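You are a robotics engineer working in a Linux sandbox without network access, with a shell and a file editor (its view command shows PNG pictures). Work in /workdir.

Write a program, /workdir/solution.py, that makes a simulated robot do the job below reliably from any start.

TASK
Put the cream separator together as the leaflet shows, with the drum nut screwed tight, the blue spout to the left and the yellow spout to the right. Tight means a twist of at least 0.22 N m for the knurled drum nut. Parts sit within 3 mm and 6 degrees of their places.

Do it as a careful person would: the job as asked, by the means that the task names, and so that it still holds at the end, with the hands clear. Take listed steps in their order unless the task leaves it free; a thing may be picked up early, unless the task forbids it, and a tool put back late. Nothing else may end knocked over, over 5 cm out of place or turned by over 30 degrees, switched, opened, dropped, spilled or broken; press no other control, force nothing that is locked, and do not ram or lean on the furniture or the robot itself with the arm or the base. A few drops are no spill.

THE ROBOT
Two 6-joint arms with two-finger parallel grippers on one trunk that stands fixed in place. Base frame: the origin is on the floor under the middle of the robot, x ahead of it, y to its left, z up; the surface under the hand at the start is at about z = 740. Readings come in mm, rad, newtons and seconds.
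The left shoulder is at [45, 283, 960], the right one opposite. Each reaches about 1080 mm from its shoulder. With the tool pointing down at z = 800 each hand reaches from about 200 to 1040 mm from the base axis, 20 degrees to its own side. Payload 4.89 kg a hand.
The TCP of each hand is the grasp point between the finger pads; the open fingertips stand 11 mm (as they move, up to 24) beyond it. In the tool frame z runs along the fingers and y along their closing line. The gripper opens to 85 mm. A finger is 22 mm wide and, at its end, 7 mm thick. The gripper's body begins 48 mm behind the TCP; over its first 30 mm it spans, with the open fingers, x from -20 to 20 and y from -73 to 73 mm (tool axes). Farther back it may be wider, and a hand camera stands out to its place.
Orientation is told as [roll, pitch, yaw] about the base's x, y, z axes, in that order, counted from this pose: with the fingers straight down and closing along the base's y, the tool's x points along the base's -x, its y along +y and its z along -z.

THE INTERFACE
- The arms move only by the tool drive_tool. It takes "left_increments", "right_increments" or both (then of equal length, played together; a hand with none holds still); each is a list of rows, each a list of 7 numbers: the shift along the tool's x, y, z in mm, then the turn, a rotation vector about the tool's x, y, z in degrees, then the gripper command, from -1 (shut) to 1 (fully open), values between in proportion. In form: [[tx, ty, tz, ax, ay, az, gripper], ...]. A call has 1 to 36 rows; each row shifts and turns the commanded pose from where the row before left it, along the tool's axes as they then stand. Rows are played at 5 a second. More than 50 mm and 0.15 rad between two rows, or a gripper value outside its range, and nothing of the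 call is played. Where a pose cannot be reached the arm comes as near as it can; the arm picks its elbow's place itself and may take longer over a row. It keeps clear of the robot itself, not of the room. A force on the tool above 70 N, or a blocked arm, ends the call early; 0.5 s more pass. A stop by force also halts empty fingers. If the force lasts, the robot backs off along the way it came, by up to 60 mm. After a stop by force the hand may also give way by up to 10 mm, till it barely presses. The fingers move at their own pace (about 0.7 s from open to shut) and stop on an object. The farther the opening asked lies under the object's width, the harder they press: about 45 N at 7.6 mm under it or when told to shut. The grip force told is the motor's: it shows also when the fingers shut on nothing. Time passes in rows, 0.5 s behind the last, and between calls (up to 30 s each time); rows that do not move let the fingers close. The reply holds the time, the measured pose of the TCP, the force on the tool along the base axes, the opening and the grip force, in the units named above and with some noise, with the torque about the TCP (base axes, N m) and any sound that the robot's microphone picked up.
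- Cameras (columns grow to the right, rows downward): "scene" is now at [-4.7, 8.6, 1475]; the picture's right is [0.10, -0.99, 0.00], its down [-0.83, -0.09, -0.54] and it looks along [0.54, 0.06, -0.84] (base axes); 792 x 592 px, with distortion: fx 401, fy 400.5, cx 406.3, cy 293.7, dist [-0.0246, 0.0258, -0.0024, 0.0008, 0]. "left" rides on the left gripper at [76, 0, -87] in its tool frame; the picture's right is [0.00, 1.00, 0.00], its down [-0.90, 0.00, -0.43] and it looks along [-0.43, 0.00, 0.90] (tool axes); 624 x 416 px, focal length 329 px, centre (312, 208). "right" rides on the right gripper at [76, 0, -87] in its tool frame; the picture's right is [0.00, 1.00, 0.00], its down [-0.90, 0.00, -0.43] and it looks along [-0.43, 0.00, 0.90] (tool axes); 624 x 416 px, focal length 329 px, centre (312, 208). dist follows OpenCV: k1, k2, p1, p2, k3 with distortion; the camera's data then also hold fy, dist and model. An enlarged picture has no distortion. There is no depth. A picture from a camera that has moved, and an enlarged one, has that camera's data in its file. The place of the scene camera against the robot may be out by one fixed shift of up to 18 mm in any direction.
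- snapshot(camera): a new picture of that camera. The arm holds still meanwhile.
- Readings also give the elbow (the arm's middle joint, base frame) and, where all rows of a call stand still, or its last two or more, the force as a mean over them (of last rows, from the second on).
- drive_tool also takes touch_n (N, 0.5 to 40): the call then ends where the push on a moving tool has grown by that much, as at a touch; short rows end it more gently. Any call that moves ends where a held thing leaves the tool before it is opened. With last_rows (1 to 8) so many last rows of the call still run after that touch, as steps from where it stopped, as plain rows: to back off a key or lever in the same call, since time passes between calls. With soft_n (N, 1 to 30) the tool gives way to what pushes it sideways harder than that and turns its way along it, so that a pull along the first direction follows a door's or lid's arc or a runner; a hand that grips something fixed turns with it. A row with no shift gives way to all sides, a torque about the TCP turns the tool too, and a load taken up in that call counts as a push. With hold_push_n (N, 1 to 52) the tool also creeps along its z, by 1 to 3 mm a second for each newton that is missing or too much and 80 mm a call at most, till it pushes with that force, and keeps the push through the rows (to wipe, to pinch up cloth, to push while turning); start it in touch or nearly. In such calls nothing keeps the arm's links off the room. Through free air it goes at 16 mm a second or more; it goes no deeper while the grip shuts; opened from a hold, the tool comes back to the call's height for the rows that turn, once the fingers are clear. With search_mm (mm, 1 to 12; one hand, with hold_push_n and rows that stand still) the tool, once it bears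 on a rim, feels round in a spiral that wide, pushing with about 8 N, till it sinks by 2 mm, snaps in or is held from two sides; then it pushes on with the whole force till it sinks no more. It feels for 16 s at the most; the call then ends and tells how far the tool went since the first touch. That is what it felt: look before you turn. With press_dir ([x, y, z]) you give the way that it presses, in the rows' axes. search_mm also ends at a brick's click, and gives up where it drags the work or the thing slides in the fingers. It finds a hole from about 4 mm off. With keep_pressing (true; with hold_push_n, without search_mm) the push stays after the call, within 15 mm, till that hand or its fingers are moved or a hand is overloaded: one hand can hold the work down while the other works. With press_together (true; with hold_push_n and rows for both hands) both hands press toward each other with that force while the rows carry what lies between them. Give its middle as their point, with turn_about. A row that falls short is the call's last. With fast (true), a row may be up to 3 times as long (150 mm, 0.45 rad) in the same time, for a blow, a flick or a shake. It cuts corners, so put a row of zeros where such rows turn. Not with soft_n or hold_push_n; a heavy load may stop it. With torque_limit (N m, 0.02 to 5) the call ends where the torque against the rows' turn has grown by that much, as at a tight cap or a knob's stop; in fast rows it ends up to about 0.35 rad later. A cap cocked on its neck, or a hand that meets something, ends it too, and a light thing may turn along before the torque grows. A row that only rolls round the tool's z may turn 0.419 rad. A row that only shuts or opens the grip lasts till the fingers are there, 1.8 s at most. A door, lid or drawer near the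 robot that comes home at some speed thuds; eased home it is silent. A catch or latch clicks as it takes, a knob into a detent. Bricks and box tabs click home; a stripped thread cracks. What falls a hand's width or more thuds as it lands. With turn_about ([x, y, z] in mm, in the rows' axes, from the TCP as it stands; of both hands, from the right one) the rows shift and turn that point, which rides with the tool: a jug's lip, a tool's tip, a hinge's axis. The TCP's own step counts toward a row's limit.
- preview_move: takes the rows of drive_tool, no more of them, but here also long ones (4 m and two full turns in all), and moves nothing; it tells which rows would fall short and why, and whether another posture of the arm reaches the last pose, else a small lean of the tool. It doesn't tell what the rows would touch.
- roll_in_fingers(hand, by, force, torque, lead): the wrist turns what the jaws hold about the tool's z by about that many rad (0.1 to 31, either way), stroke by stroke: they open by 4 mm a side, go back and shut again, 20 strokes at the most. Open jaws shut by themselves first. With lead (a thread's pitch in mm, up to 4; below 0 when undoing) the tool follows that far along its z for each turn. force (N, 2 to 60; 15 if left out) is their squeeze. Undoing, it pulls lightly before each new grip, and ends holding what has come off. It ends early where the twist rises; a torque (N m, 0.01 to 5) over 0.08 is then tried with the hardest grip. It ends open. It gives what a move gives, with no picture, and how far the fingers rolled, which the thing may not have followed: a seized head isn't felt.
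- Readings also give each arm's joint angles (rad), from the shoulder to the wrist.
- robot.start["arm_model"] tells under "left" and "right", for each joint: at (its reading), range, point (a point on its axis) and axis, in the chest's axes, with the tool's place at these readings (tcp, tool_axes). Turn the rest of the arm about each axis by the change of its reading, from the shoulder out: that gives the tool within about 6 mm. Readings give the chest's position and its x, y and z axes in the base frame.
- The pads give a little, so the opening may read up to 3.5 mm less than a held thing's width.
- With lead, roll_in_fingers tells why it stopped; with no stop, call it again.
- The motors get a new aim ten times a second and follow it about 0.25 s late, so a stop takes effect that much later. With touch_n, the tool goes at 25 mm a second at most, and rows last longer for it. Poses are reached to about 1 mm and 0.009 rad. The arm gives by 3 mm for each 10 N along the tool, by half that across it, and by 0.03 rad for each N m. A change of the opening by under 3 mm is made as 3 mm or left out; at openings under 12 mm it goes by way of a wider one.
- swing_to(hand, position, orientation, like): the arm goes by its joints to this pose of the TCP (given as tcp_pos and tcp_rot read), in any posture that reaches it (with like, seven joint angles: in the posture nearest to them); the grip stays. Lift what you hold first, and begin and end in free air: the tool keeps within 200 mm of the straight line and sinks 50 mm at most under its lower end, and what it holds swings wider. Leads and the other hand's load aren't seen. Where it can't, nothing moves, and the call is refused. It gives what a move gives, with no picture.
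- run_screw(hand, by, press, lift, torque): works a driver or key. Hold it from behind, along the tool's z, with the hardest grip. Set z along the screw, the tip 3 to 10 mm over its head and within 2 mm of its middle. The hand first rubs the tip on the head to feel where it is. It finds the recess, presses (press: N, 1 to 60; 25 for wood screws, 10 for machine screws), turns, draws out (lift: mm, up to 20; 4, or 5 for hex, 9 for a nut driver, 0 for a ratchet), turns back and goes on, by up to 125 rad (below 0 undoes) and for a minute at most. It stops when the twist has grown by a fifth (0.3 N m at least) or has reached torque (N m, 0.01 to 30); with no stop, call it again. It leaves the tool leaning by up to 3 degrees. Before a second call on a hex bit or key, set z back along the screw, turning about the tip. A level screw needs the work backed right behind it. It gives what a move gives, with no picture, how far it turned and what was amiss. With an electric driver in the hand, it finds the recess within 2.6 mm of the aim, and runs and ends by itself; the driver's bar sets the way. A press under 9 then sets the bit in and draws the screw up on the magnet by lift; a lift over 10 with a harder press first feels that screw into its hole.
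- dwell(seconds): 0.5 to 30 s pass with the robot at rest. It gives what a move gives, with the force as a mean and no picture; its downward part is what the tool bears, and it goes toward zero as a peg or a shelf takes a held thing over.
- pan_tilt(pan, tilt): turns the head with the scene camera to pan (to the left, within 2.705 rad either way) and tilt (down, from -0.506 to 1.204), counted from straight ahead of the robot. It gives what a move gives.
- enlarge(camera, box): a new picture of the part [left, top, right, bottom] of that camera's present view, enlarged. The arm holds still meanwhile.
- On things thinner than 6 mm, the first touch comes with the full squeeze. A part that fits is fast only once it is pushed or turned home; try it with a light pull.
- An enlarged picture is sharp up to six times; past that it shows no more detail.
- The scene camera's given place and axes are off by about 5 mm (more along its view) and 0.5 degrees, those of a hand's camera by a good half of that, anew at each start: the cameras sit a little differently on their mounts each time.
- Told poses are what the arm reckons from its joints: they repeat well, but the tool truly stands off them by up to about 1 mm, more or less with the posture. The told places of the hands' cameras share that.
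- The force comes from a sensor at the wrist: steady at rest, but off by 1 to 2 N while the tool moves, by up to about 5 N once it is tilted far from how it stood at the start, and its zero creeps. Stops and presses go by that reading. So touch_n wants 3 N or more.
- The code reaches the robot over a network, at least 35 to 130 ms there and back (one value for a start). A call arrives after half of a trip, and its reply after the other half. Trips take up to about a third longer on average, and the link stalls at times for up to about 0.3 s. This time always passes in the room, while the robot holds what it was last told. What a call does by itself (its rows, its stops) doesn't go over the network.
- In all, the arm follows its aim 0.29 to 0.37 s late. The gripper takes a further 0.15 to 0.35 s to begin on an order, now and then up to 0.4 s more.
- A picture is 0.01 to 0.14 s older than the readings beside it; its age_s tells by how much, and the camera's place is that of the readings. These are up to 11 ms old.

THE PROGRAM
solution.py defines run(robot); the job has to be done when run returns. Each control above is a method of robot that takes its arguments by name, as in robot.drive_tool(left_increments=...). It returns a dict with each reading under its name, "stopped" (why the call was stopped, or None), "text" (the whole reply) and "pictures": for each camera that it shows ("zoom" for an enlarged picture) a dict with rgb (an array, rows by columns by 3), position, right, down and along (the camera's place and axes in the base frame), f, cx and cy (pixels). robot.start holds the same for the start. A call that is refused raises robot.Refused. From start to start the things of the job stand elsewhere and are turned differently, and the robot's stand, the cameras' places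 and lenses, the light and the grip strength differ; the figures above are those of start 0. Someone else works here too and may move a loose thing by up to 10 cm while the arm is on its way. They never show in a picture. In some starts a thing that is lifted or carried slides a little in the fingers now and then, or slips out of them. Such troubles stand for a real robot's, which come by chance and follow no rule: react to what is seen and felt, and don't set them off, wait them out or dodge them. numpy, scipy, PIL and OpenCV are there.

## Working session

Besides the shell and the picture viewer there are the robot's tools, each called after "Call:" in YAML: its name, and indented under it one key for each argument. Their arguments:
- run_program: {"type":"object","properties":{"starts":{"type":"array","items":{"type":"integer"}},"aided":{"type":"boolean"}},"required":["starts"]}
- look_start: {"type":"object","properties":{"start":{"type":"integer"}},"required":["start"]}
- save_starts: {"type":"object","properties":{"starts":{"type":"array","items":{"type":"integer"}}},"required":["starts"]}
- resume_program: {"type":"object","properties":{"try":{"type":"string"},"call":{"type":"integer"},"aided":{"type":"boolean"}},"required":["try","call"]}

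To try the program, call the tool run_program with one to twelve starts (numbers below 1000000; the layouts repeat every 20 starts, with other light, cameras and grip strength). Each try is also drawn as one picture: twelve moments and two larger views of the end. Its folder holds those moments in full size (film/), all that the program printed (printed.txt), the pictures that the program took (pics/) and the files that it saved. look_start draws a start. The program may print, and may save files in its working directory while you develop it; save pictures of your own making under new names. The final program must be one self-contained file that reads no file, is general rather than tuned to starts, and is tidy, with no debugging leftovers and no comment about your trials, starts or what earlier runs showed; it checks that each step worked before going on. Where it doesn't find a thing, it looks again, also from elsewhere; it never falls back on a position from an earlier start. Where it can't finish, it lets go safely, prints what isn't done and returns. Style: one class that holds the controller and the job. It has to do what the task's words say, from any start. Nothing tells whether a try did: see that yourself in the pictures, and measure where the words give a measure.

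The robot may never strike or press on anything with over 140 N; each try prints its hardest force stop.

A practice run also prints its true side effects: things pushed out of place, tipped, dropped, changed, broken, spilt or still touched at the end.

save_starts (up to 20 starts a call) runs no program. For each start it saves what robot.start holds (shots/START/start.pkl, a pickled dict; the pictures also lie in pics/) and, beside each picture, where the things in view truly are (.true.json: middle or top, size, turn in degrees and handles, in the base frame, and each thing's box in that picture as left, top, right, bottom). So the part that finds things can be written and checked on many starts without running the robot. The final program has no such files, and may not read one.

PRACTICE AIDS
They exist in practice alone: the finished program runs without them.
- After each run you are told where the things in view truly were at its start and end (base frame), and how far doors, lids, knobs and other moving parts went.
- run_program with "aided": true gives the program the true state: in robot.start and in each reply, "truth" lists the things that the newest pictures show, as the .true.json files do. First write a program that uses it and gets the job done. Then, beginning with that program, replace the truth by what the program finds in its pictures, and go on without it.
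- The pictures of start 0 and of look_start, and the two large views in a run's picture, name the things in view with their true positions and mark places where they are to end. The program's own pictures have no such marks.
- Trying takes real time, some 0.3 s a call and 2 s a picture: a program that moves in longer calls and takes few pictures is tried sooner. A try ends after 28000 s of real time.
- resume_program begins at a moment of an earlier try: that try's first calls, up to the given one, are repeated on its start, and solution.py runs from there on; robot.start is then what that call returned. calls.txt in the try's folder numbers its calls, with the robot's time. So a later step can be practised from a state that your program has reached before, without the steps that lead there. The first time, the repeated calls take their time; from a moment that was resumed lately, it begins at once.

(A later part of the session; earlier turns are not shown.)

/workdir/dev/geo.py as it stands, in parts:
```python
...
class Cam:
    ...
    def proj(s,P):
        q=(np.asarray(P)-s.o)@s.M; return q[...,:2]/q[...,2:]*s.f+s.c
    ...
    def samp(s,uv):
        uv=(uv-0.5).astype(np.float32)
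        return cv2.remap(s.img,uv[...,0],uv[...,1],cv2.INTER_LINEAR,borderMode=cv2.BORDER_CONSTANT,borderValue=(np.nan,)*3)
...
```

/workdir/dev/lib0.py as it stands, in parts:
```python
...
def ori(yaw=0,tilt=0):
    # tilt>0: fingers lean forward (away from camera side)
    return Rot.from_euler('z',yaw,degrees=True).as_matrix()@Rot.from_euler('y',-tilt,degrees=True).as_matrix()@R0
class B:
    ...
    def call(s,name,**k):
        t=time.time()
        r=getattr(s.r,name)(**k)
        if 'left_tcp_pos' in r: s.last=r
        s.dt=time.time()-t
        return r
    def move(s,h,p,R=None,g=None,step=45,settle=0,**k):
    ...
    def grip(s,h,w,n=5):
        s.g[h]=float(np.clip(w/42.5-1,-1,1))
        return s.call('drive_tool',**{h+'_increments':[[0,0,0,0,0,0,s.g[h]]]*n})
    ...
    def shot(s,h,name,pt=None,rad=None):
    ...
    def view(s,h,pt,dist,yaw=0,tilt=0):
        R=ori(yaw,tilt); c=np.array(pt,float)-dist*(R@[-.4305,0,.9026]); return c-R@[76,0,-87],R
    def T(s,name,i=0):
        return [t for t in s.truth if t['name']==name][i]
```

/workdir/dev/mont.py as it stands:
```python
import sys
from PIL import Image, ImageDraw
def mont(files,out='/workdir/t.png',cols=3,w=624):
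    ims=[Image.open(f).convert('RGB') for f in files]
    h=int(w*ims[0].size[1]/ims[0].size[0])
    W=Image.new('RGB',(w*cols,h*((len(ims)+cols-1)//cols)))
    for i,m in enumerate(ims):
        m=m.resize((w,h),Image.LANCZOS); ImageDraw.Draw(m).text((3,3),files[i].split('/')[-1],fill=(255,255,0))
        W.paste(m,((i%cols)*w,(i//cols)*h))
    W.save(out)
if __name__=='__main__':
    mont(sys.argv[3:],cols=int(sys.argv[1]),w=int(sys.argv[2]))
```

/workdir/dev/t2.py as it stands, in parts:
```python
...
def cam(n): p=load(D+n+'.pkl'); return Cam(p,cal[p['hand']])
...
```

View /workdir/t.png

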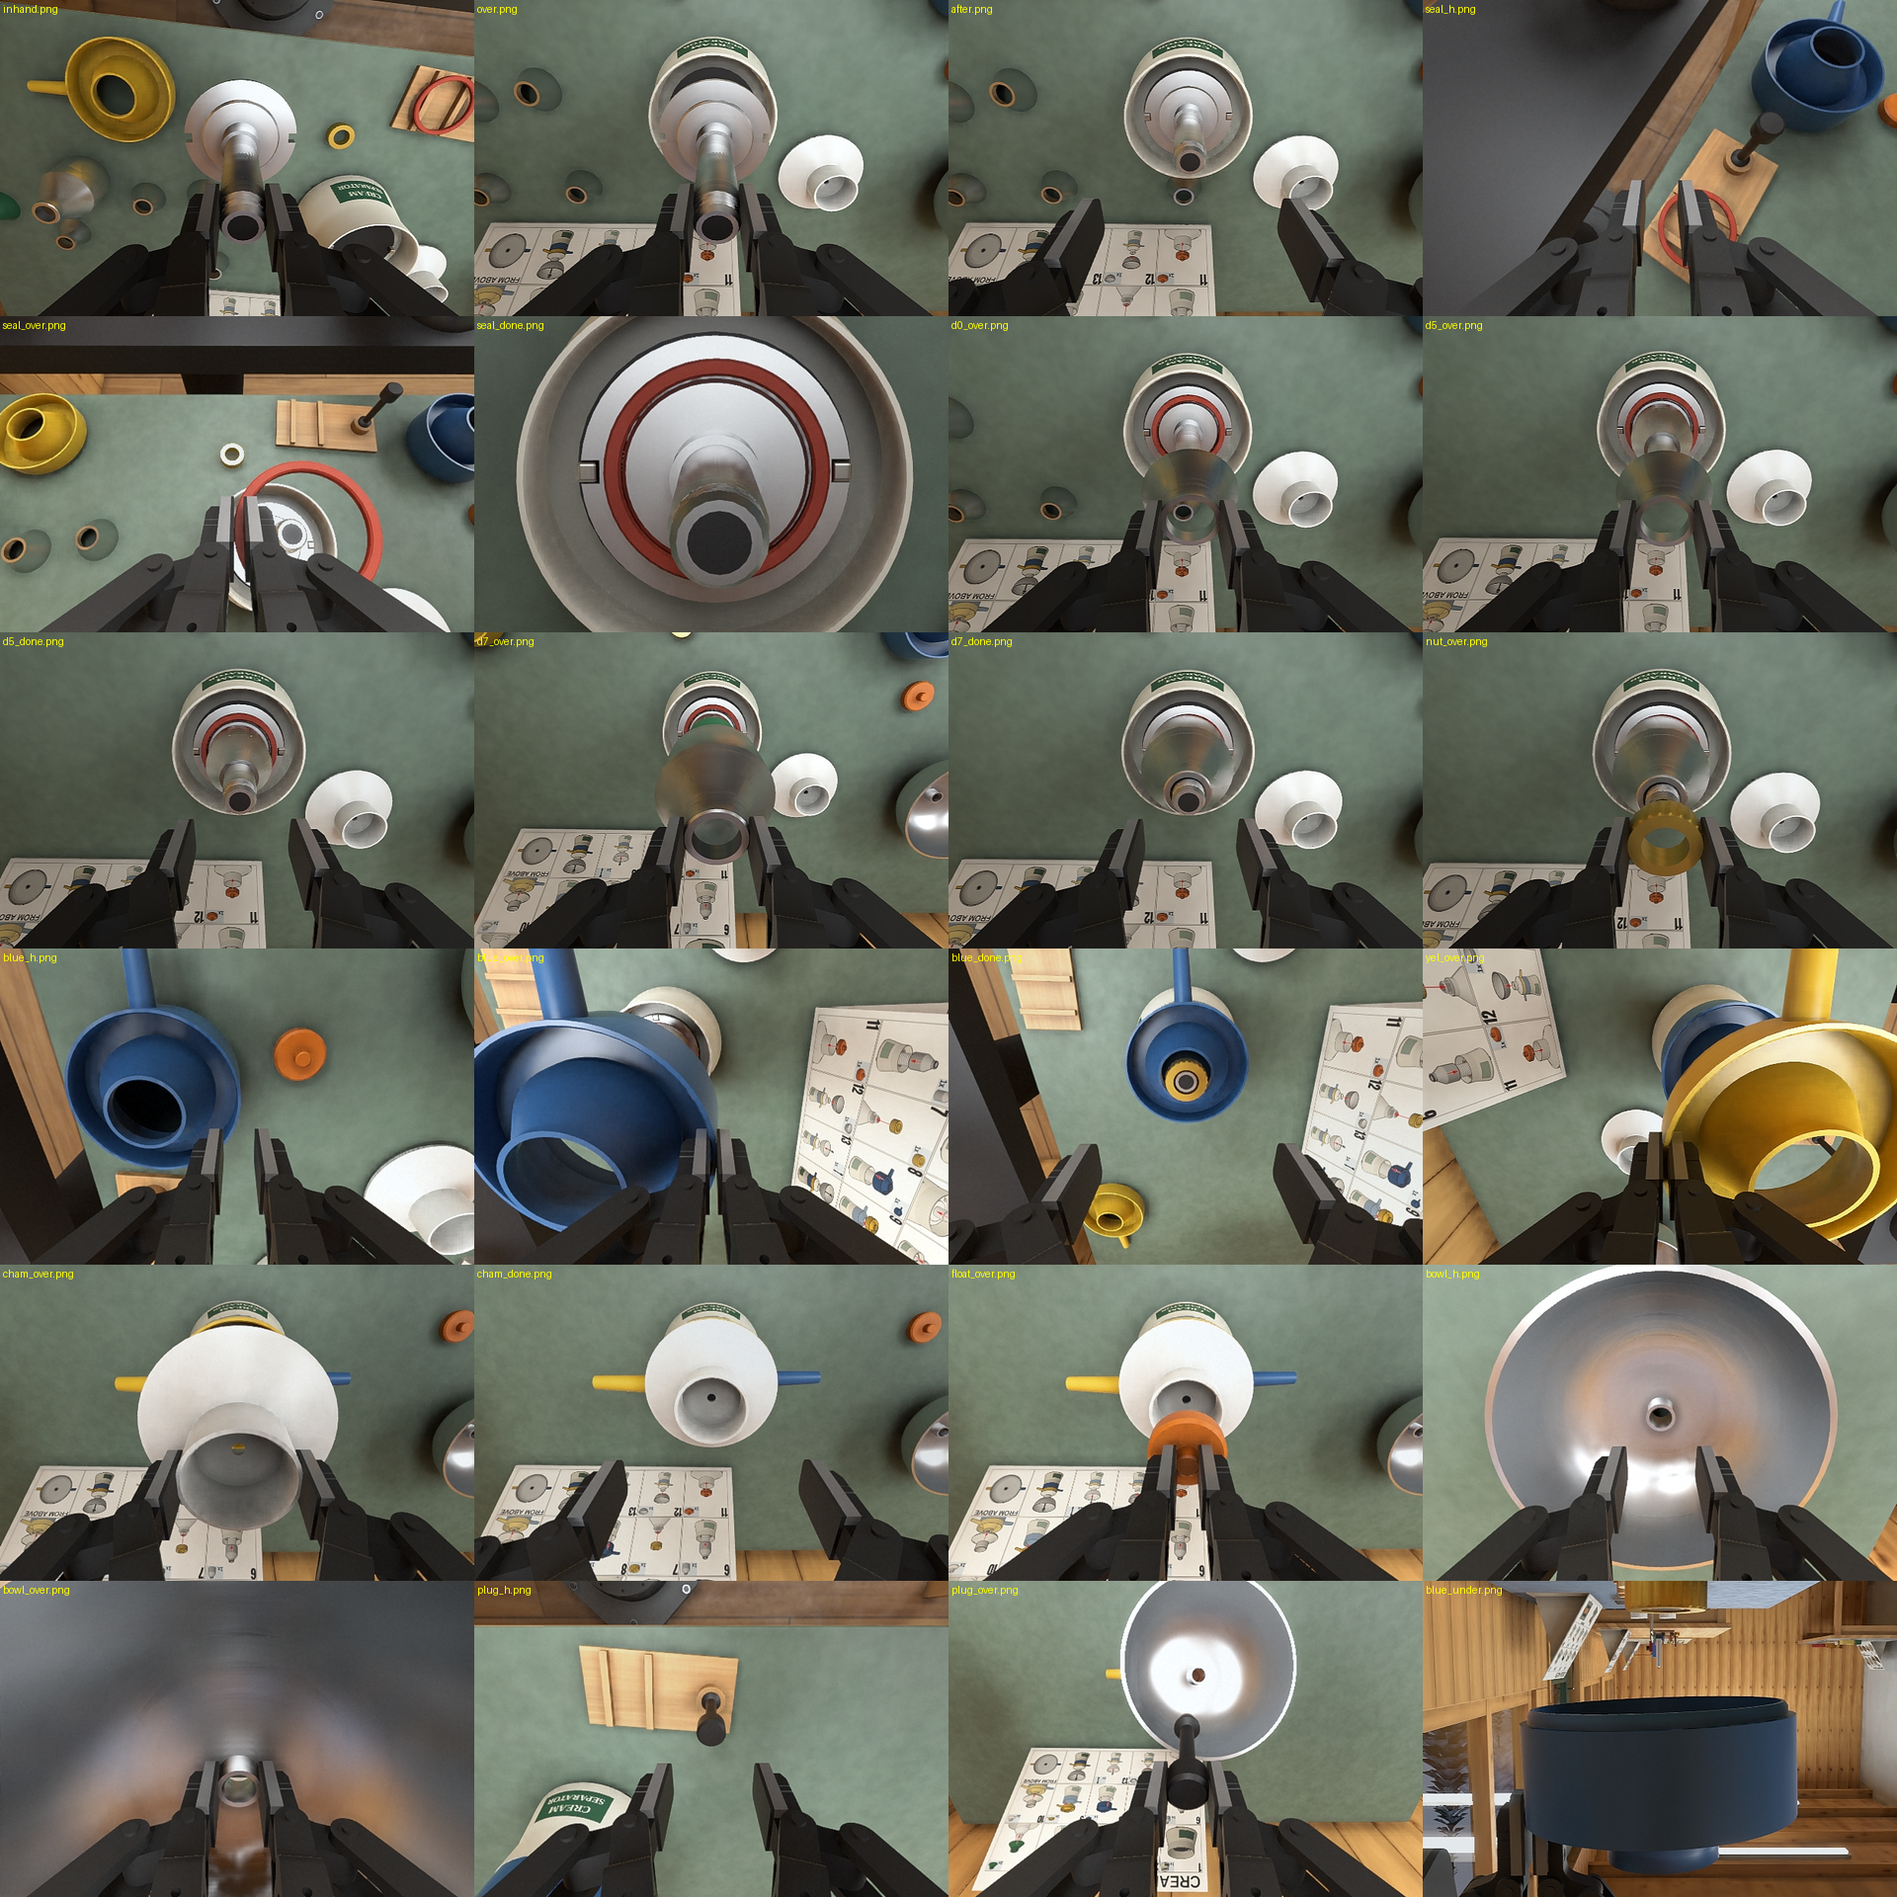

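```bash
cd /workdir/dev; R=../runs; python3 mont.py 3 624 $R/004_start0/{side,side2,grip75,grip75b,grip31,palm85}.png; cat e6.py | head -40; grep -n "side\|grip75" e3.py
```

```text
def Z(a): return Rot.from_euler('z',a,degrees=True).as_matrix()[:2,:2]
def run(robot):
    b=B(robot); h='left'
    def P(tag,r):
        m=[(x['centre'],x['yaw'],x['tilt']) for x in r['truth'] if x['name']=='separator motor']
        print(tag,r['clock'],r[h+'_tcp_pos'],'F',r[h+'_wrist_force'],r[h+'_moment'],'w',r[h+'_width'],(r['stopped'] or '')[:40],m)
    M=np.array(b.T('separator motor')['centre'][:2]); y0=b.T('separator motor')['yaw']; turn=(-90-y0+180)%360-180
    for hh,s in (('left',1),('right',-1)):
        for i,(x,y) in enumerate([(400,60+s*380),(620,60+s*380),(620,60+s*130),(400,60+s*130)]):
            b.move(hh,[x+30,y,1050],ori(0,-20),settle=2); b.shot(hh,f'sv_{hh}{i}')
        b.move(hh,[430,s*430,1080],ori(0))
    a=-turn/2
    p=M+Z(a)@[0,62.5]
    b.move(h,[*p,1000],ori(a),g=18/42.5-1)
    P('pre',b.move(h,[*p,826+24],step=20,settle=1)); b.shot(h,'m_pre')
    P('g',b.grip(h,0,2))
    P('up',b.move(h,[*p,826+26],settle=3))
    for k in range(1,7):
        rows=[[0,0,0,0,0,-turn/30,-1]]*5
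        P('turn',b.call('drive_tool',left_increments=rows,turn_about=[0,-62.5,0])); b.shot(h,f'm_{k}')
    P('open',b.grip(h,18,2)); p=b.pose(h)[0]
    P('up',b.move(h,[p[0],p[1],1000])); b.move(h,[430,430,1080],ori(0)); b.shot('scene','end')
```

View /workdir/t.png

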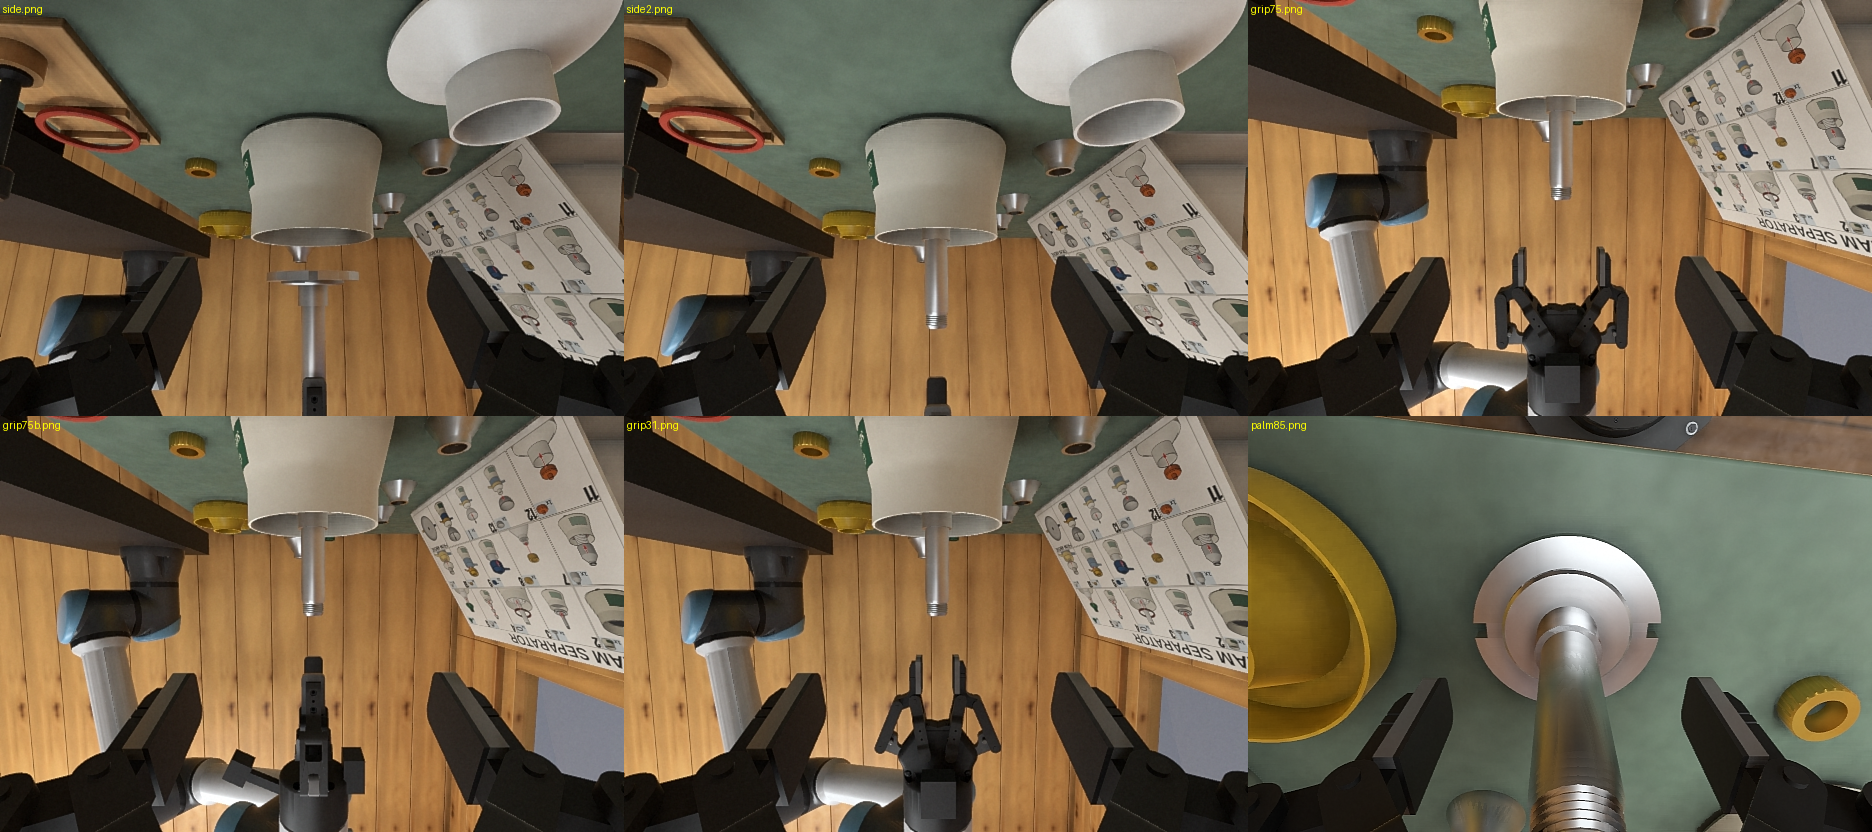

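```bash
cd /workdir/dev
cat > e7.py <<'E'
def tip(w): return 11+np.sqrt(57.5**2-(37-(85-w)/2)**2)-44
def run(robot):
    b=B(robot)
    def P(tag,r,h):
        m=[(x['centre'],x['yaw'],x['tilt']) for x in r['truth'] if x['name']=='separator motor']
        print(tag,r['clock'],r[h+'_tcp_pos'],np.round(np.degrees(r[h+'_tcp_rot']),1),'F',r[h+'_wrist_force'],r[h+'_moment'],'w',r[h+'_width'],(r['stopped'] or '')[:40],m)
    M=np.array(b.T('separator motor')['centre'][:2]); y0=b.T('separator motor')['yaw']; turn=(-90-y0+180)%360-180
    for hh,s in (('left',1),('right',-1)):
        for i,(x,y) in enumerate([(430,80+s*400),(690,80+s*400),(690,80+s*140),(430,80+s*140)]):
            b.move(hh,[x,y,1070],ori(0,-20),settle=1); b.shot(hh,f'sv_{hh}{i}')
        c=[*M,844]
        for i,(yaw,tilt,d) in enumerate([(0,-25,260),(0,15,200),(-80,5,200),(-80,-25,220),(80,-25,220),(80,5,200),(0,0,200)]):
            p,R=b.view(hh,c,d,yaw,tilt); b.move(hh,p,R,settle=2); b.shot(hh,f'cal_{hh}{i}',c,85)
        if hh=='right' and abs(turn)>4:
            h=hh; sg=np.sign(turn); a=(y0+90)-sg*40; mid=a+(turn+sg*21.5)/2; a-=180*np.round(mid/180)
            b.move(h,[*M,900],ori(a),g=80/42.5-1,settle=2)
            P('down',b.move(h,[*M,815+tip(80)],step=10,touch_n=6,settle=1),h); b.shot(h,'m0')
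            tot=turn+sg*21.5; n=int(np.ceil(abs(tot)/5))
            rows=[[0,0,0,0,0,float(-tot/n),b.g[h]]]*n
            for k in range(0,n,8):
                P('turn',b.call('drive_tool',**{h+'_increments':rows[k:k+8]}),h); b.shot(h,f'm{k+1}')
            P('back',b.call('drive_tool',**{h+'_increments':[[0,0,0,0,0,float(sg*5),b.g[h]]]*3}),h)
            P('up',b.move(h,[*M,950]),h); b.shot(h,'m_end')
        b.move(hh,[430,s*430,1080],ori(0))
    b.shot('scene','end')
E
cat lib0.py e7.py > ../solution.py
```

```text
(no output)
```

Call:
run_program:
  starts: [102,108,107]
  aided: true

```text
start 102: the program ran to its end; ended at 89 s after 59 calls; force stops 0; side effects: none; picture: runs/012_start102/film.png
truly, at the start (base frame, mm): separator motor middle [557.0, 90.0, 792.0], turned 177.0 degrees; drum base middle [340.0, -84.0, 799.0], turned -91.0 degrees; rubber seal middle [301.0, 125.0, 759.0], turned -92.0 degrees; cone disc middle [451.0, -63.0, 753.0], turned -83.0 degrees; cone disc middle [447.0, -149.0, 753.0], turned -78.0 degrees; cone disc middle [452.0, -239.0, 753.0], turned -84.0 degrees; cone disc middle [561.0, -52.0, 753.0], turned -90.0 degrees; cone disc middle [597.0, -137.0, 753.0], turned -89.0 degrees; cone disc middle [549.0, -226.0, 753.0], turned -91.0 degrees; parting disc middle [588.0, -325.0, 755.0], turned -100.0 degrees; drum hood middle [421.0, -418.0, 786.0], turned -78.0 degrees; skim milk spout middle [329.0, 410.0, 777.0], turned 94.0 degrees; cream spout middle [321.0, -248.0, 763.0], turned -88.0 degrees; float chamber middle [538.0, 306.0, 771.0], turned -107.0 degrees; float middle [397.0, 156.0, 752.0], turned -44.0 degrees; milk bowl middle [520.0, 528.0, 781.0], turned 9.0 degrees
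truly, at the end (base frame, mm): separator motor middle [539.0, 108.0, 792.0], turned -133.0 degrees; drum base middle [340.0, -84.0, 799.0], turned -91.0 degrees; rubber seal middle [301.0, 125.0, 759.0], turned -92.0 degrees; cone disc middle [451.0, -63.0, 753.0], turned -83.0 degrees; cone disc middle [447.0, -149.0, 753.0], turned -78.0 degrees; cone disc middle [452.0, -239.0, 753.0], turned -84.0 degrees; cone disc middle [561.0, -52.0, 753.0], turned -90.0 degrees; cone disc middle [597.0, -137.0, 753.0], turned -89.0 degrees; cone disc middle [549.0, -226.0, 753.0], turned -91.0 degrees; parting disc middle [588.0, -325.0, 755.0], turned -100.0 degrees; drum hood middle [421.0, -418.0, 786.0], turned -78.0 degrees; skim milk spout middle [329.0, 410.0, 777.0], turned 94.0 degrees; cream spout middle [321.0, -248.0, 763.0], turned -88.0 degrees; float chamber middle [538.0, 306.0, 771.0], turned -107.0 degrees; float middle [397.0, 156.0, 752.0], turned -44.0 degrees; milk bowl middle [520.0, 528.0, 781.0], turned 9.0 degrees
down 72.2 [558.0, 89.9, 828.2] [-1.000e-01  0.000e+00 -1.328e+02] F [-0.3, 0.0, 0.1] [-0.01, -0.06, 0.0] w 80.0  [([557.0, 90.0, 792.0], 177.0, 0)]
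turn 75.7 [558.6, 88.8, 828.0] [  0.2   0.1 -93.1] F [3.1, -2.3, 0.1] [0.1, -0.13, -0.26] w 80.5  [([553.0, 90.0, 792.0], -166.0, 0)]
turn 78.2 [561.9, 87.4, 829.6] [  0.3  -0.3 -54.8] F [10.6, -5.5, 2.6] [-0.18, 0.03, -0.89] w 78.8  [([552.0, 104.0, 792.0], -151.0, 0)]
turn 81.2 [559.0, 91.2, 832.7] [  0.4  -0.3 -18.6] F [0.2, 1.8, 9.4] [0.14, -0.2, -0.25] w 78.8  [([539.0, 108.0, 792.0], -133.0, 0)]
back 83.4 [558.0, 91.9, 829.7] [  0.   -0.1 -33.4] F [1.5, 7.2, 1.8] [-0.12, -0.03, -0.06] w 80.8  [([539.0, 108.0, 792.0], -133.0, 0)]
up 84.7 [557.1, 87.0, 948.6] [  0.2  -0.1 -33.4] F [-0.5, -0.5, -0.2] [0.06, -0.04, -0.02] w 80.5  [([539.0, 108.0, 792.0], -133.0, 0)]

start 108: the program ran to its end; ended at 90 s after 63 calls; force stops 0; side effects: none; picture: runs/012_start108/film.png
truly, at the start (base frame, mm): separator motor middle [509.0, -9.0, 792.0], turned 88.0 degrees; drum base middle [341.0, -187.0, 799.0], turned 88.0 degrees; rubber seal middle [341.0, 99.0, 759.0], turned -87.0 degrees; cone disc middle [500.0, -161.0, 753.0], turned -68.0 degrees; cone disc middle [694.0, -69.0, 753.0], turned -121.0 degrees; cone disc middle [618.0, -540.0, 753.0], turned 111.0 degrees; cone disc middle [607.0, -136.0, 753.0], turned -86.0 degrees; cone disc middle [511.0, -430.0, 753.0], turned 173.0 degrees; cone disc middle [619.0, -347.0, 753.0], turned -112.0 degrees; parting disc middle [625.0, -225.0, 755.0], turned -66.0 degrees; drum hood middle [471.0, -282.0, 786.0], turned -151.0 degrees; skim milk spout middle [426.0, 377.0, 777.0], turned -67.0 degrees; cream spout middle [377.0, -457.0, 763.0], turned -104.0 degrees; float chamber middle [522.0, 162.0, 771.0], turned -97.0 degrees; float middle [642.0, 214.0, 752.0], turned 0.0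 degrees; milk bowl middle [687.0, 368.0, 781.0], turned 90.0 degrees
truly, at the end (base frame, mm): separator motor middle [502.0, -15.0, 792.0], turned -34.0 degrees; drum base middle [341.0, -187.0, 799.0], turned 88.0 degrees; rubber seal middle [341.0, 99.0, 759.0], turned -87.0 degrees; cone disc middle [500.0, -161.0, 753.0], turned -68.0 degrees; cone disc middle [694.0, -69.0, 753.0], turned -121.0 degrees; cone disc middle [618.0, -540.0, 753.0], turned 111.0 degrees; cone disc middle [607.0, -136.0, 753.0], turned -86.0 degrees; cone disc middle [511.0, -430.0, 753.0], turned 173.0 degrees; cone disc middle [619.0, -347.0, 753.0], turned -112.0 degrees; parting disc middle [625.0, -225.0, 755.0], turned -66.0 degrees; drum hood middle [471.0, -282.0, 786.0], turned -151.0 degrees; skim milk spout middle [426.0, 377.0, 777.0], turned -67.0 degrees; cream spout middle [377.0, -457.0, 763.0], turned -104.0 degrees; float chamber middle [522.0, 162.0, 771.0], turned -97.0 degrees; float middle [642.0, 214.0, 752.0], turned 0.0 degrees; milk bowl middle [687.0, 368.0, 781.0], turned 90.0 degrees
down 68.6 [509.0, -8.8, 828.2] [-0.1  0.2 37.8] F [0.5, 0.1, 0.1] [-0.01, 0.06, 0.01] w 80.0  [([509.0, -9.0, 792.0], 88.0, 0)]
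turn 72.0 [509.1, -7.4, 828.6] [ 0.3 -0.3 -0.1] F [2.2, 2.0, 0.9] [0.04, 0.03, 0.99] w 80.0  [([509.0, -9.0, 792.0], 70.0, 0)]
turn 74.5 [507.8, -6.3, 829.3] [  0.8  -0.1 -39.7] F [-1.1, 4.0, 2.7] [0.28, -0.4, 1.23] w 80.8  [([504.0, -11.0, 792.0], 37.0, 0)]
turn 77.0 [510.0, -8.2, 829.8] [  1.6   0.6 -79.8] F [2.9, -0.4, 2.8] [0.51, -0.68, 1.13] w 81.6  [([504.0, -13.0, 792.0], 2.0, 0)]
turn 80.1 [513.8, -9.3, 832.9] [   1.8   -0.6 -119.6] F [14.3, -1.1, 9.7] [-0.88, -0.39, 1.3] w 78.8  [([503.0, -14.0, 792.0], -30.0, 0)]
turn 82.8 [509.5, -9.6, 828.0] [  -0.2    0.2 -146. ] F [-1.1, 1.8, 1.4] [-0.06, -0.07, 0.03] w 81.6  [([502.0, -15.0, 792.0], -34.0, 0)]
back 84.5 [510.2, -9.5, 828.4] [-1.000e-01  1.000e-01 -1.311e+02] F [-0.3, 4.0, 1.2] [-0.07, -0.08, -0.19] w 81.6  [([502.0, -15.0, 792.0], -34.0, 0)]
up 85.8 [508.2, -10.4, 949.1] [-1.000e-01  2.000e-01 -1.308e+02] F [0.2, 0.0, -0.7] [0.0, 0.02, -0.02] w 80.0  [([502.0, -15.0, 792.0], -34.0, 0)]

start 107: the program ran to its end; ended at 82 s after 55 calls; force stops 0; side effects: none; picture: runs/012_start107/film.png
truly, at the start (base frame, mm): separator motor middle [455.0, 76.0, 792.0], turned -100.0 degrees; drum base middle [284.0, -147.0, 799.0], turned -97.0 degrees; rubber seal middle [297.0, 71.0, 759.0], turned -94.0 degrees; cone disc middle [602.0, 21.0, 753.0], turned -152.0 degrees; cone disc middle [427.0, -184.0, 753.0], turned 150.0 degrees; cone disc middle [458.0, -318.0, 753.0], turned -86.0 degrees; cone disc middle [561.0, -91.0, 753.0], turned -87.0 degrees; cone disc middle [543.0, -189.0, 753.0], turned 73.0 degrees; cone disc middle [609.0, -304.0, 753.0], turned -172.0 degrees; parting disc middle [489.0, -483.0, 755.0], turned 43.0 degrees; drum hood middle [416.0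, -79.0, 786.0], turned -98.0 degrees; skim milk spout middle [316.0, 403.0, 777.0], turned 92.0 degrees; cream spout middle [324.0, -343.0, 763.0], turned -89.0 degrees; float chamber middle [678.0, 206.0, 771.0], turned -67.0 degrees; float middle [517.0, 241.0, 752.0], turned 20.0 degrees; milk bowl middle [580.0, 540.0, 781.0], turned -35.0 degrees
truly, at the end (base frame, mm): separator motor middle [455.0, 75.0, 792.0], turned -90.0 degrees; drum base middle [284.0, -147.0, 799.0], turned -97.0 degrees; rubber seal middle [297.0, 71.0, 759.0], turned -94.0 degrees; cone disc middle [602.0, 21.0, 753.0], turned -152.0 degrees; cone disc middle [427.0, -184.0, 753.0], turned 150.0 degrees; cone disc middle [458.0, -318.0, 753.0], turned -86.0 degrees; cone disc middle [561.0, -91.0, 753.0], turned -87.0 degrees; cone disc middle [543.0, -189.0, 753.0], turned 73.0 degrees; cone disc middle [609.0, -304.0, 753.0], turned -172.0 degrees; parting disc middle [489.0, -483.0, 755.0], turned 43.0 degrees; drum hood middle [416.0, -79.0, 786.0], turned -98.0 degrees; skim milk spout middle [316.0, 403.0, 777.0], turned 92.0 degrees; cream spout middle [324.0, -343.0, 763.0], turned -89.0 degrees; float chamber middle [678.0, 206.0, 771.0], turned -67.0 degrees; float middle [517.0, 241.0, 752.0], turned 20.0 degrees; milk bowl middle [580.0, 540.0, 781.0], turned -35.0 degrees
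down 71.6 [455.4, 75.7, 828.7] [ -0.3   0.  -49.9] F [0.0, 0.1, -0.1] [-0.02, -0.01, 0.01] w 80.3  [([455.0, 76.0, 792.0], -100.0, 0)]
turn 74.6 [455.3, 76.2, 829.3] [ -0.3   0.1 -20. ] F [-0.7, 2.1, -0.2] [-0.17, -0.05, 0.01] w 80.3  [([455.0, 75.0, 792.0], -90.0, 0)]
back 76.8 [455.5, 75.8, 828.8] [ -0.2   0.1 -33.5] F [0.3, -0.6, 0.1] [0.08, 0.05, 0.01] w 80.3  [([455.0, 75.0, 792.0], -90.0, 0)]
up 78.0 [454.5, 75.6, 949.7] [ -0.1   0.1 -33.5] F [0.2, -0.3, -0.4] [0.06, 0.02, 0.01] w 80.3  [([455.0, 75.0, 792.0], -90.0, 0)]
```

```bash
cd /workdir/dev; R=../runs; python3 mont.py 3 624 $R/012_start102/m{0,1,9}.png $R/012_start108/m{1,9,17}.png
```

```text
(no output)
```

View /workdir/t.png

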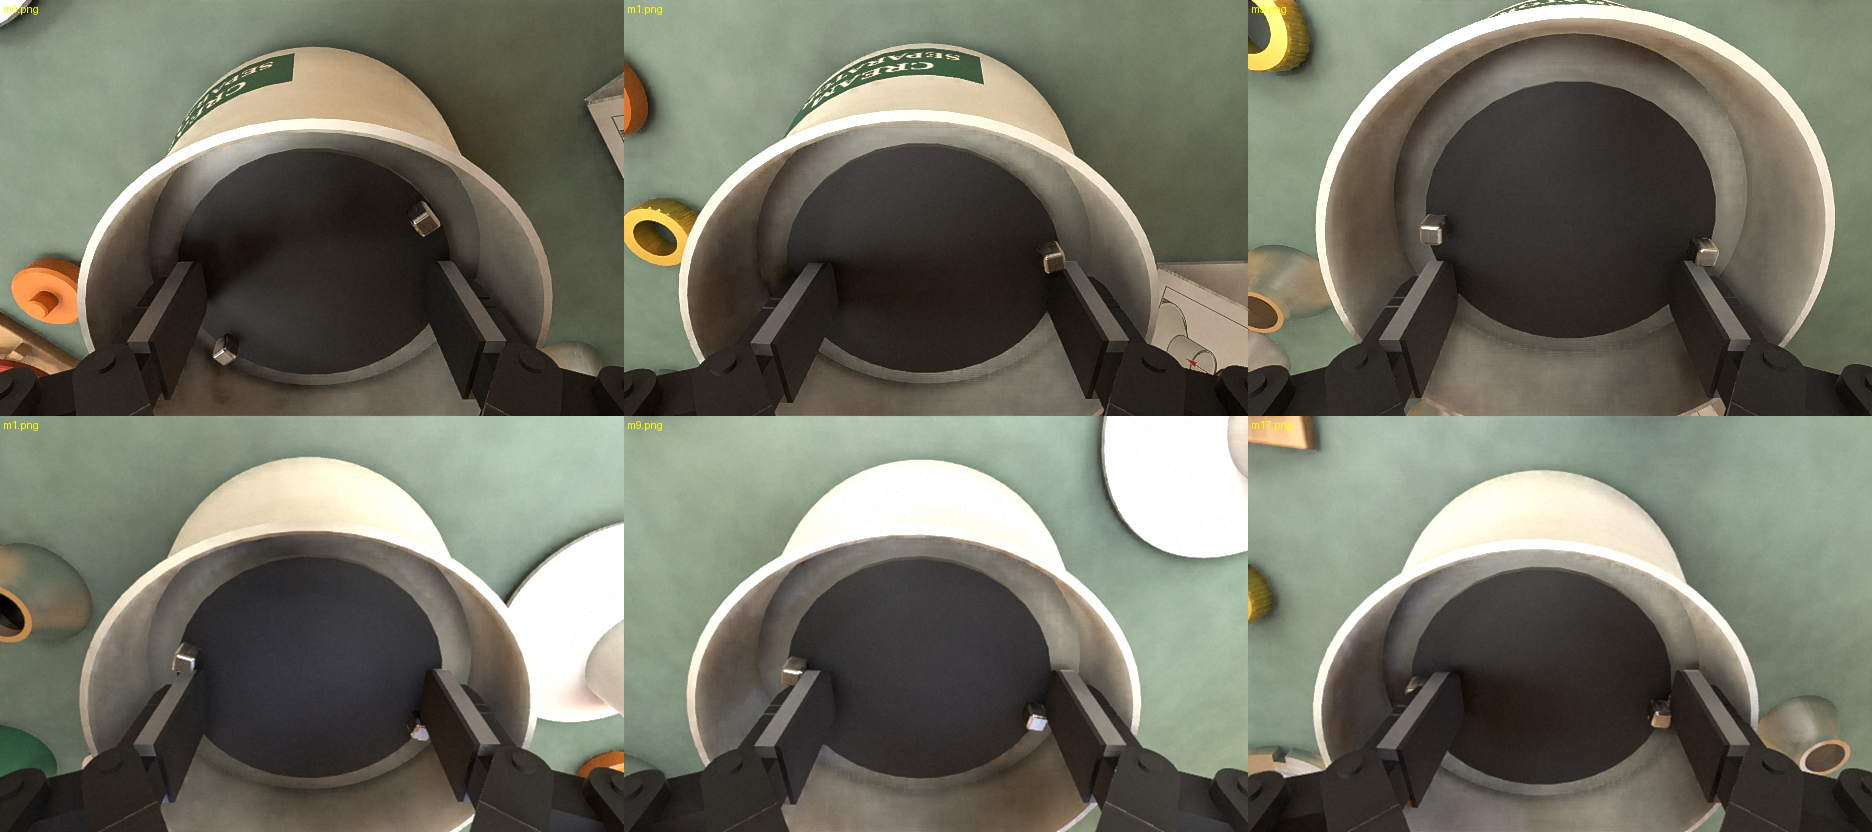

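```bash
cd /workdir/dev; sed -n 44,52p ../runs/012_start108/calls.txt | cut -c1-150
cat > e8.py <<'E'
def tip(w): return 11+np.sqrt(57.5**2-(37-(85-w)/2)**2)-44
def run(robot):
    b=B(robot); h='right'
    def mot():
        t=[x for x in b.call('snapshot',camera='scene')['truth'] if x['name']=='separator motor'][0]; return np.array(t['centre'][:2]),t['yaw']
    def P(tag,r):
        m=[(x['centre'],x['yaw'],x['tilt']) for x in r['truth'] if x['name']=='separator motor']
        print(tag,r['clock'],r[h+'_tcp_pos'],np.round(np.degrees(r[h+'_tcp_rot']),1).tolist(),'F',r[h+'_wrist_force'],r[h+'_moment'],'w',r[h+'_width'],r[h+'_finger_force'],(r['stopped'] or '')[:40],m)
    b.call('dwell',seconds=.5)
    for mode in ('in','pin'):
        M,y0=mot(); turn=-178 if mode=='in' else 178; sg=np.sign(turn)
        lead=0 if mode=='in' else 35
        w=60 if mode=='in' else 73
        a=(y0+90)-sg*lead; tot=turn+sg*(0 if mode=='in' else lead-18); mid=a+tot/2; a-=180*np.round(mid/180)
        b.move(h,[*M,900],ori(a),g=w/42.5-1,settle=2)
        P('down',b.move(h,[*M,814.7+tip(w)],step=10,touch_n=6,settle=1))
        if mode=='in': P('spread',b.grip(h,80,2))
        b.shot(h,mode+'0')
        n=int(np.ceil(abs(tot)/5))
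        rows=[[0,0,0,0,0,float(-tot/n),b.g[h]]]*n
        for k in range(0,n,10):
            P('turn',b.call('drive_tool',**{h+'_increments':rows[k:k+10]})); b.shot(h,f'{mode}{k+1}')
        if mode=='in': P('rel',b.grip(h,62,2))
        else: P('back',b.call('drive_tool',**{h+'_increments':[[0,0,0,0,0,float(sg*5),b.g[h]]]*3}))
        P('up',b.move(h,[*M,950])); b.move(h,[*M,950],ori(0))
    b.shot('scene','end')
E
cat lib0.py e8.py > ../solution.py
```

```text
44 62.6 s drive_tool
45 62.6 s enlarge
46 64.9 s drive_tool
47 68.6 s drive_tool
48 68.7 s snapshot
49 72.0 s drive_tool
50 72.0 s snapshot
51 74.5 s drive_tool
52 74.5 s snapshot
```

Call:
resume_program:
  try: "012_start108"
  call: 45
  aided: true

```text
start 108: the program ran to its end; ended at 114 s after 33 calls; force stops 0; side effects: none; picture: runs/013_start108/film.png
truly, at the start (base frame, mm): separator motor middle [509.0, -9.0, 792.0], turned 88.0 degrees; drum base middle [341.0, -187.0, 799.0], turned 88.0 degrees; rubber seal middle [341.0, 99.0, 759.0], turned -87.0 degrees; cone disc middle [500.0, -161.0, 753.0], turned -68.0 degrees; cone disc middle [694.0, -69.0, 753.0], turned -121.0 degrees; cone disc middle [618.0, -540.0, 753.0], turned 111.0 degrees; cone disc middle [607.0, -136.0, 753.0], turned -86.0 degrees; cone disc middle [511.0, -430.0, 753.0], turned 173.0 degrees; cone disc middle [619.0, -347.0, 753.0], turned -112.0 degrees; parting disc middle [625.0, -225.0, 755.0], turned -66.0 degrees; drum hood middle [471.0, -282.0, 786.0], turned -151.0 degrees; skim milk spout middle [426.0, 377.0, 777.0], turned -67.0 degrees; cream spout middle [377.0, -457.0, 763.0], turned -104.0 degrees; float chamber middle [522.0, 162.0, 771.0], turned -97.0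 degrees; float middle [642.0, 214.0, 752.0], turned 0.0 degrees; milk bowl middle [687.0, 368.0, 781.0], turned 90.0 degrees
truly, at the end (base frame, mm): separator motor middle [510.0, -7.0, 792.0], turned -94.0 degrees; drum base middle [341.0, -187.0, 799.0], turned 88.0 degrees; rubber seal middle [341.0, 99.0, 759.0], turned -87.0 degrees; cone disc middle [500.0, -161.0, 753.0], turned -68.0 degrees; cone disc middle [694.0, -69.0, 753.0], turned -121.0 degrees; cone disc middle [618.0, -540.0, 753.0], turned 111.0 degrees; cone disc middle [607.0, -136.0, 753.0], turned -86.0 degrees; cone disc middle [511.0, -430.0, 753.0], turned 173.0 degrees; cone disc middle [619.0, -347.0, 753.0], turned -112.0 degrees; parting disc middle [625.0, -225.0, 755.0], turned -66.0 degrees; drum hood middle [471.0, -282.0, 786.0], turned -151.0 degrees; skim milk spout middle [426.0, 377.0, 777.0], turned -67.0 degrees; cream spout middle [377.0, -457.0, 763.0], turned -104.0 degrees; float chamber middle [522.0, 162.0, 771.0], turned -97.0 degrees; float middle [642.0, 214.0, 752.0], turned 0.0 degrees; milk bowl middle [687.0, 368.0, 781.0], turned 90.0 degrees
down 73.0 [508.4, -8.9, 834.2] [0.1, 0.0, 177.6] F [-0.1, 0.0, 1.1] [0.0, 0.0, 0.01] w 60.0 0.0  [([509.0, -9.0, 792.0], 88.0, 0)]
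spread 74.5 [508.5, -8.8, 834.9] [0.0, 0.0, 177.6] F [0.4, 0.2, 2.4] [0.02, 0.05, 0.01] w 80.8 0.0  [([509.0, -9.0, 792.0], 88.0, 0)]
turn 77.4 [508.0, -9.3, 833.7] [-0.1, 0.0, 128.5] F [-0.1, 0.1, 0.3] [-0.02, -0.02, 0.0] w 80.0 0.0  [([509.0, -9.0, 792.0], 88.0, 0)]
turn 80.3 [507.9, -9.4, 833.8] [-0.2, -0.2, 79.1] F [-0.2, 0.1, 0.2] [-0.01, -0.05, 0.0] w 80.0 0.1  [([509.0, -9.0, 792.0], 88.0, 0)]
turn 83.3 [508.1, -9.2, 834.1] [0.0, -0.1, 29.5] F [0.3, -0.3, 0.1] [0.05, 0.04, -0.01] w 80.0 0.1  [([509.0, -9.0, 792.0], 88.0, 0)]
turn 85.4 [508.9, -8.8, 835.6] [0.0, -0.1, 0.1] F [0.4, -0.2, 3.5] [0.0, 0.06, 0.05] w 80.4 0.7  [([509.0, -9.0, 792.0], 88.0, 0)]
rel 87.5 [508.8, -9.3, 834.9] [0.0, 0.2, 0.0] F [-0.1, 0.4, 3.5] [-0.11, 0.04, -0.01] w 62.8 0.7  [([509.0, -9.0, 792.0], 88.0, 0)]
up 88.8 [507.7, -9.2, 949.2] [0.0, 0.2, 0.1] F [0.0, -0.5, 0.0] [0.08, 0.0, 0.0] w 62.4 0.1  [([509.0, -9.0, 792.0], 88.0, 0)]
down 95.5 [508.8, -9.1, 829.5] [0.2, -0.4, -37.0] F [0.7, 0.1, -0.1] [-0.03, 0.1, 0.0] w 73.6 0.1  [([509.0, -9.0, 792.0], 88.0, 0)]
turn 98.4 [509.2, -9.0, 831.0] [0.1, -0.3, 10.4] F [-1.1, -0.9, 5.2] [-0.04, 0.1, -1.64] w 74.0 1.2  [([509.0, -9.0, 792.0], 121.0, 0)]
turn 101.3 [509.1, -9.5, 831.4] [-0.6, -0.1, 60.3] F [-1.7, -1.9, 6.0] [0.05, -0.06, -1.41] w 74.0 1.4  [([511.0, -10.0, 792.0], 171.0, 0)]
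turn 104.2 [509.1, -9.5, 831.1] [-0.3, 0.1, 110.3] F [-0.8, -0.6, 4.4] [-0.06, 0.0, -1.24] w 74.4 1.5  [([511.0, -9.0, 792.0], -139.0, 0)]
turn 106.9 [509.1, -9.2, 830.5] [0.0, 0.2, 155.4] F [0.4, -0.9, 5.3] [0.01, 0.06, -1.53] w 74.0 1.1  [([510.0, -7.0, 792.0], -94.0, 0)]
back 108.4 [508.4, -9.0, 829.2] [0.0, 0.1, 142.9] F [0.5, 0.2, 0.0] [-0.02, 0.06, 0.0] w 73.6 0.0  [([510.0, -7.0, 792.0], -94.0, 0)]
up 109.7 [508.8, -9.4, 950.9] [-0.1, 0.1, 142.9] F [0.2, 0.4, -0.3] [-0.07, 0.03, -0.01] w 73.6 0.1  [([510.0, -7.0, 792.0], -94.0, 0)]
```

```bash
cd /workdir/dev
cat > t4.py <<'E'
from t2 import *
from PIL import Image
# unwrap side views to read heights of stopper / tubes
def strip(c,xy,name,rmax=20,z0=738,z1=852):
    d=np.array(xy)-c.o[:2]; d/=np.linalg.norm(d); t=np.array([-d[1],d[0],0])
    P=np.array([*xy,0])+np.arange(-rmax,rmax,.2)[None,:,None]*t+np.arange(z1,z0,-.2)[:,None,None]*np.array([0,0,1])
    return np.nan_to_num(c.samp(c.proj(P))).astype(np.uint8)
for n in ['Lplug0','Lplug1','Lblue0','Lblue1','Ryel0','Ryel1']:
    c=cam(n); print(n,np.round(c.o),np.round(c.M[:,2],2))
E
python3 t4.py; R=../runs; python3 mont.py 3 624 $R/003_start0/{Lplug0,Lplug1,Lblue1}.png $R/010_start0/{plug_under,bowl_under,cham_under,yel_under,float_under}.png $R/003_start0/Lfloat1.png
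```

```text
Lplug0 [ 248.  257. 1068.] [ 0.1  0.  -1. ]
Lplug1 [ 239.  428. 1010.] [ 0.23 -0.57 -0.79]
Lblue0 [ 284.  428. 1057.] [ 0.09  0.   -1.  ]
Lblue1 [309. 684. 955.] [ 0.   -0.83 -0.56]
Ryel0 [ 274. -276. 1030.] [ 0.09  0.01 -1.  ]
Ryel1 [ 282. -477.  955.] [ 0.14  0.71 -0.69]
```

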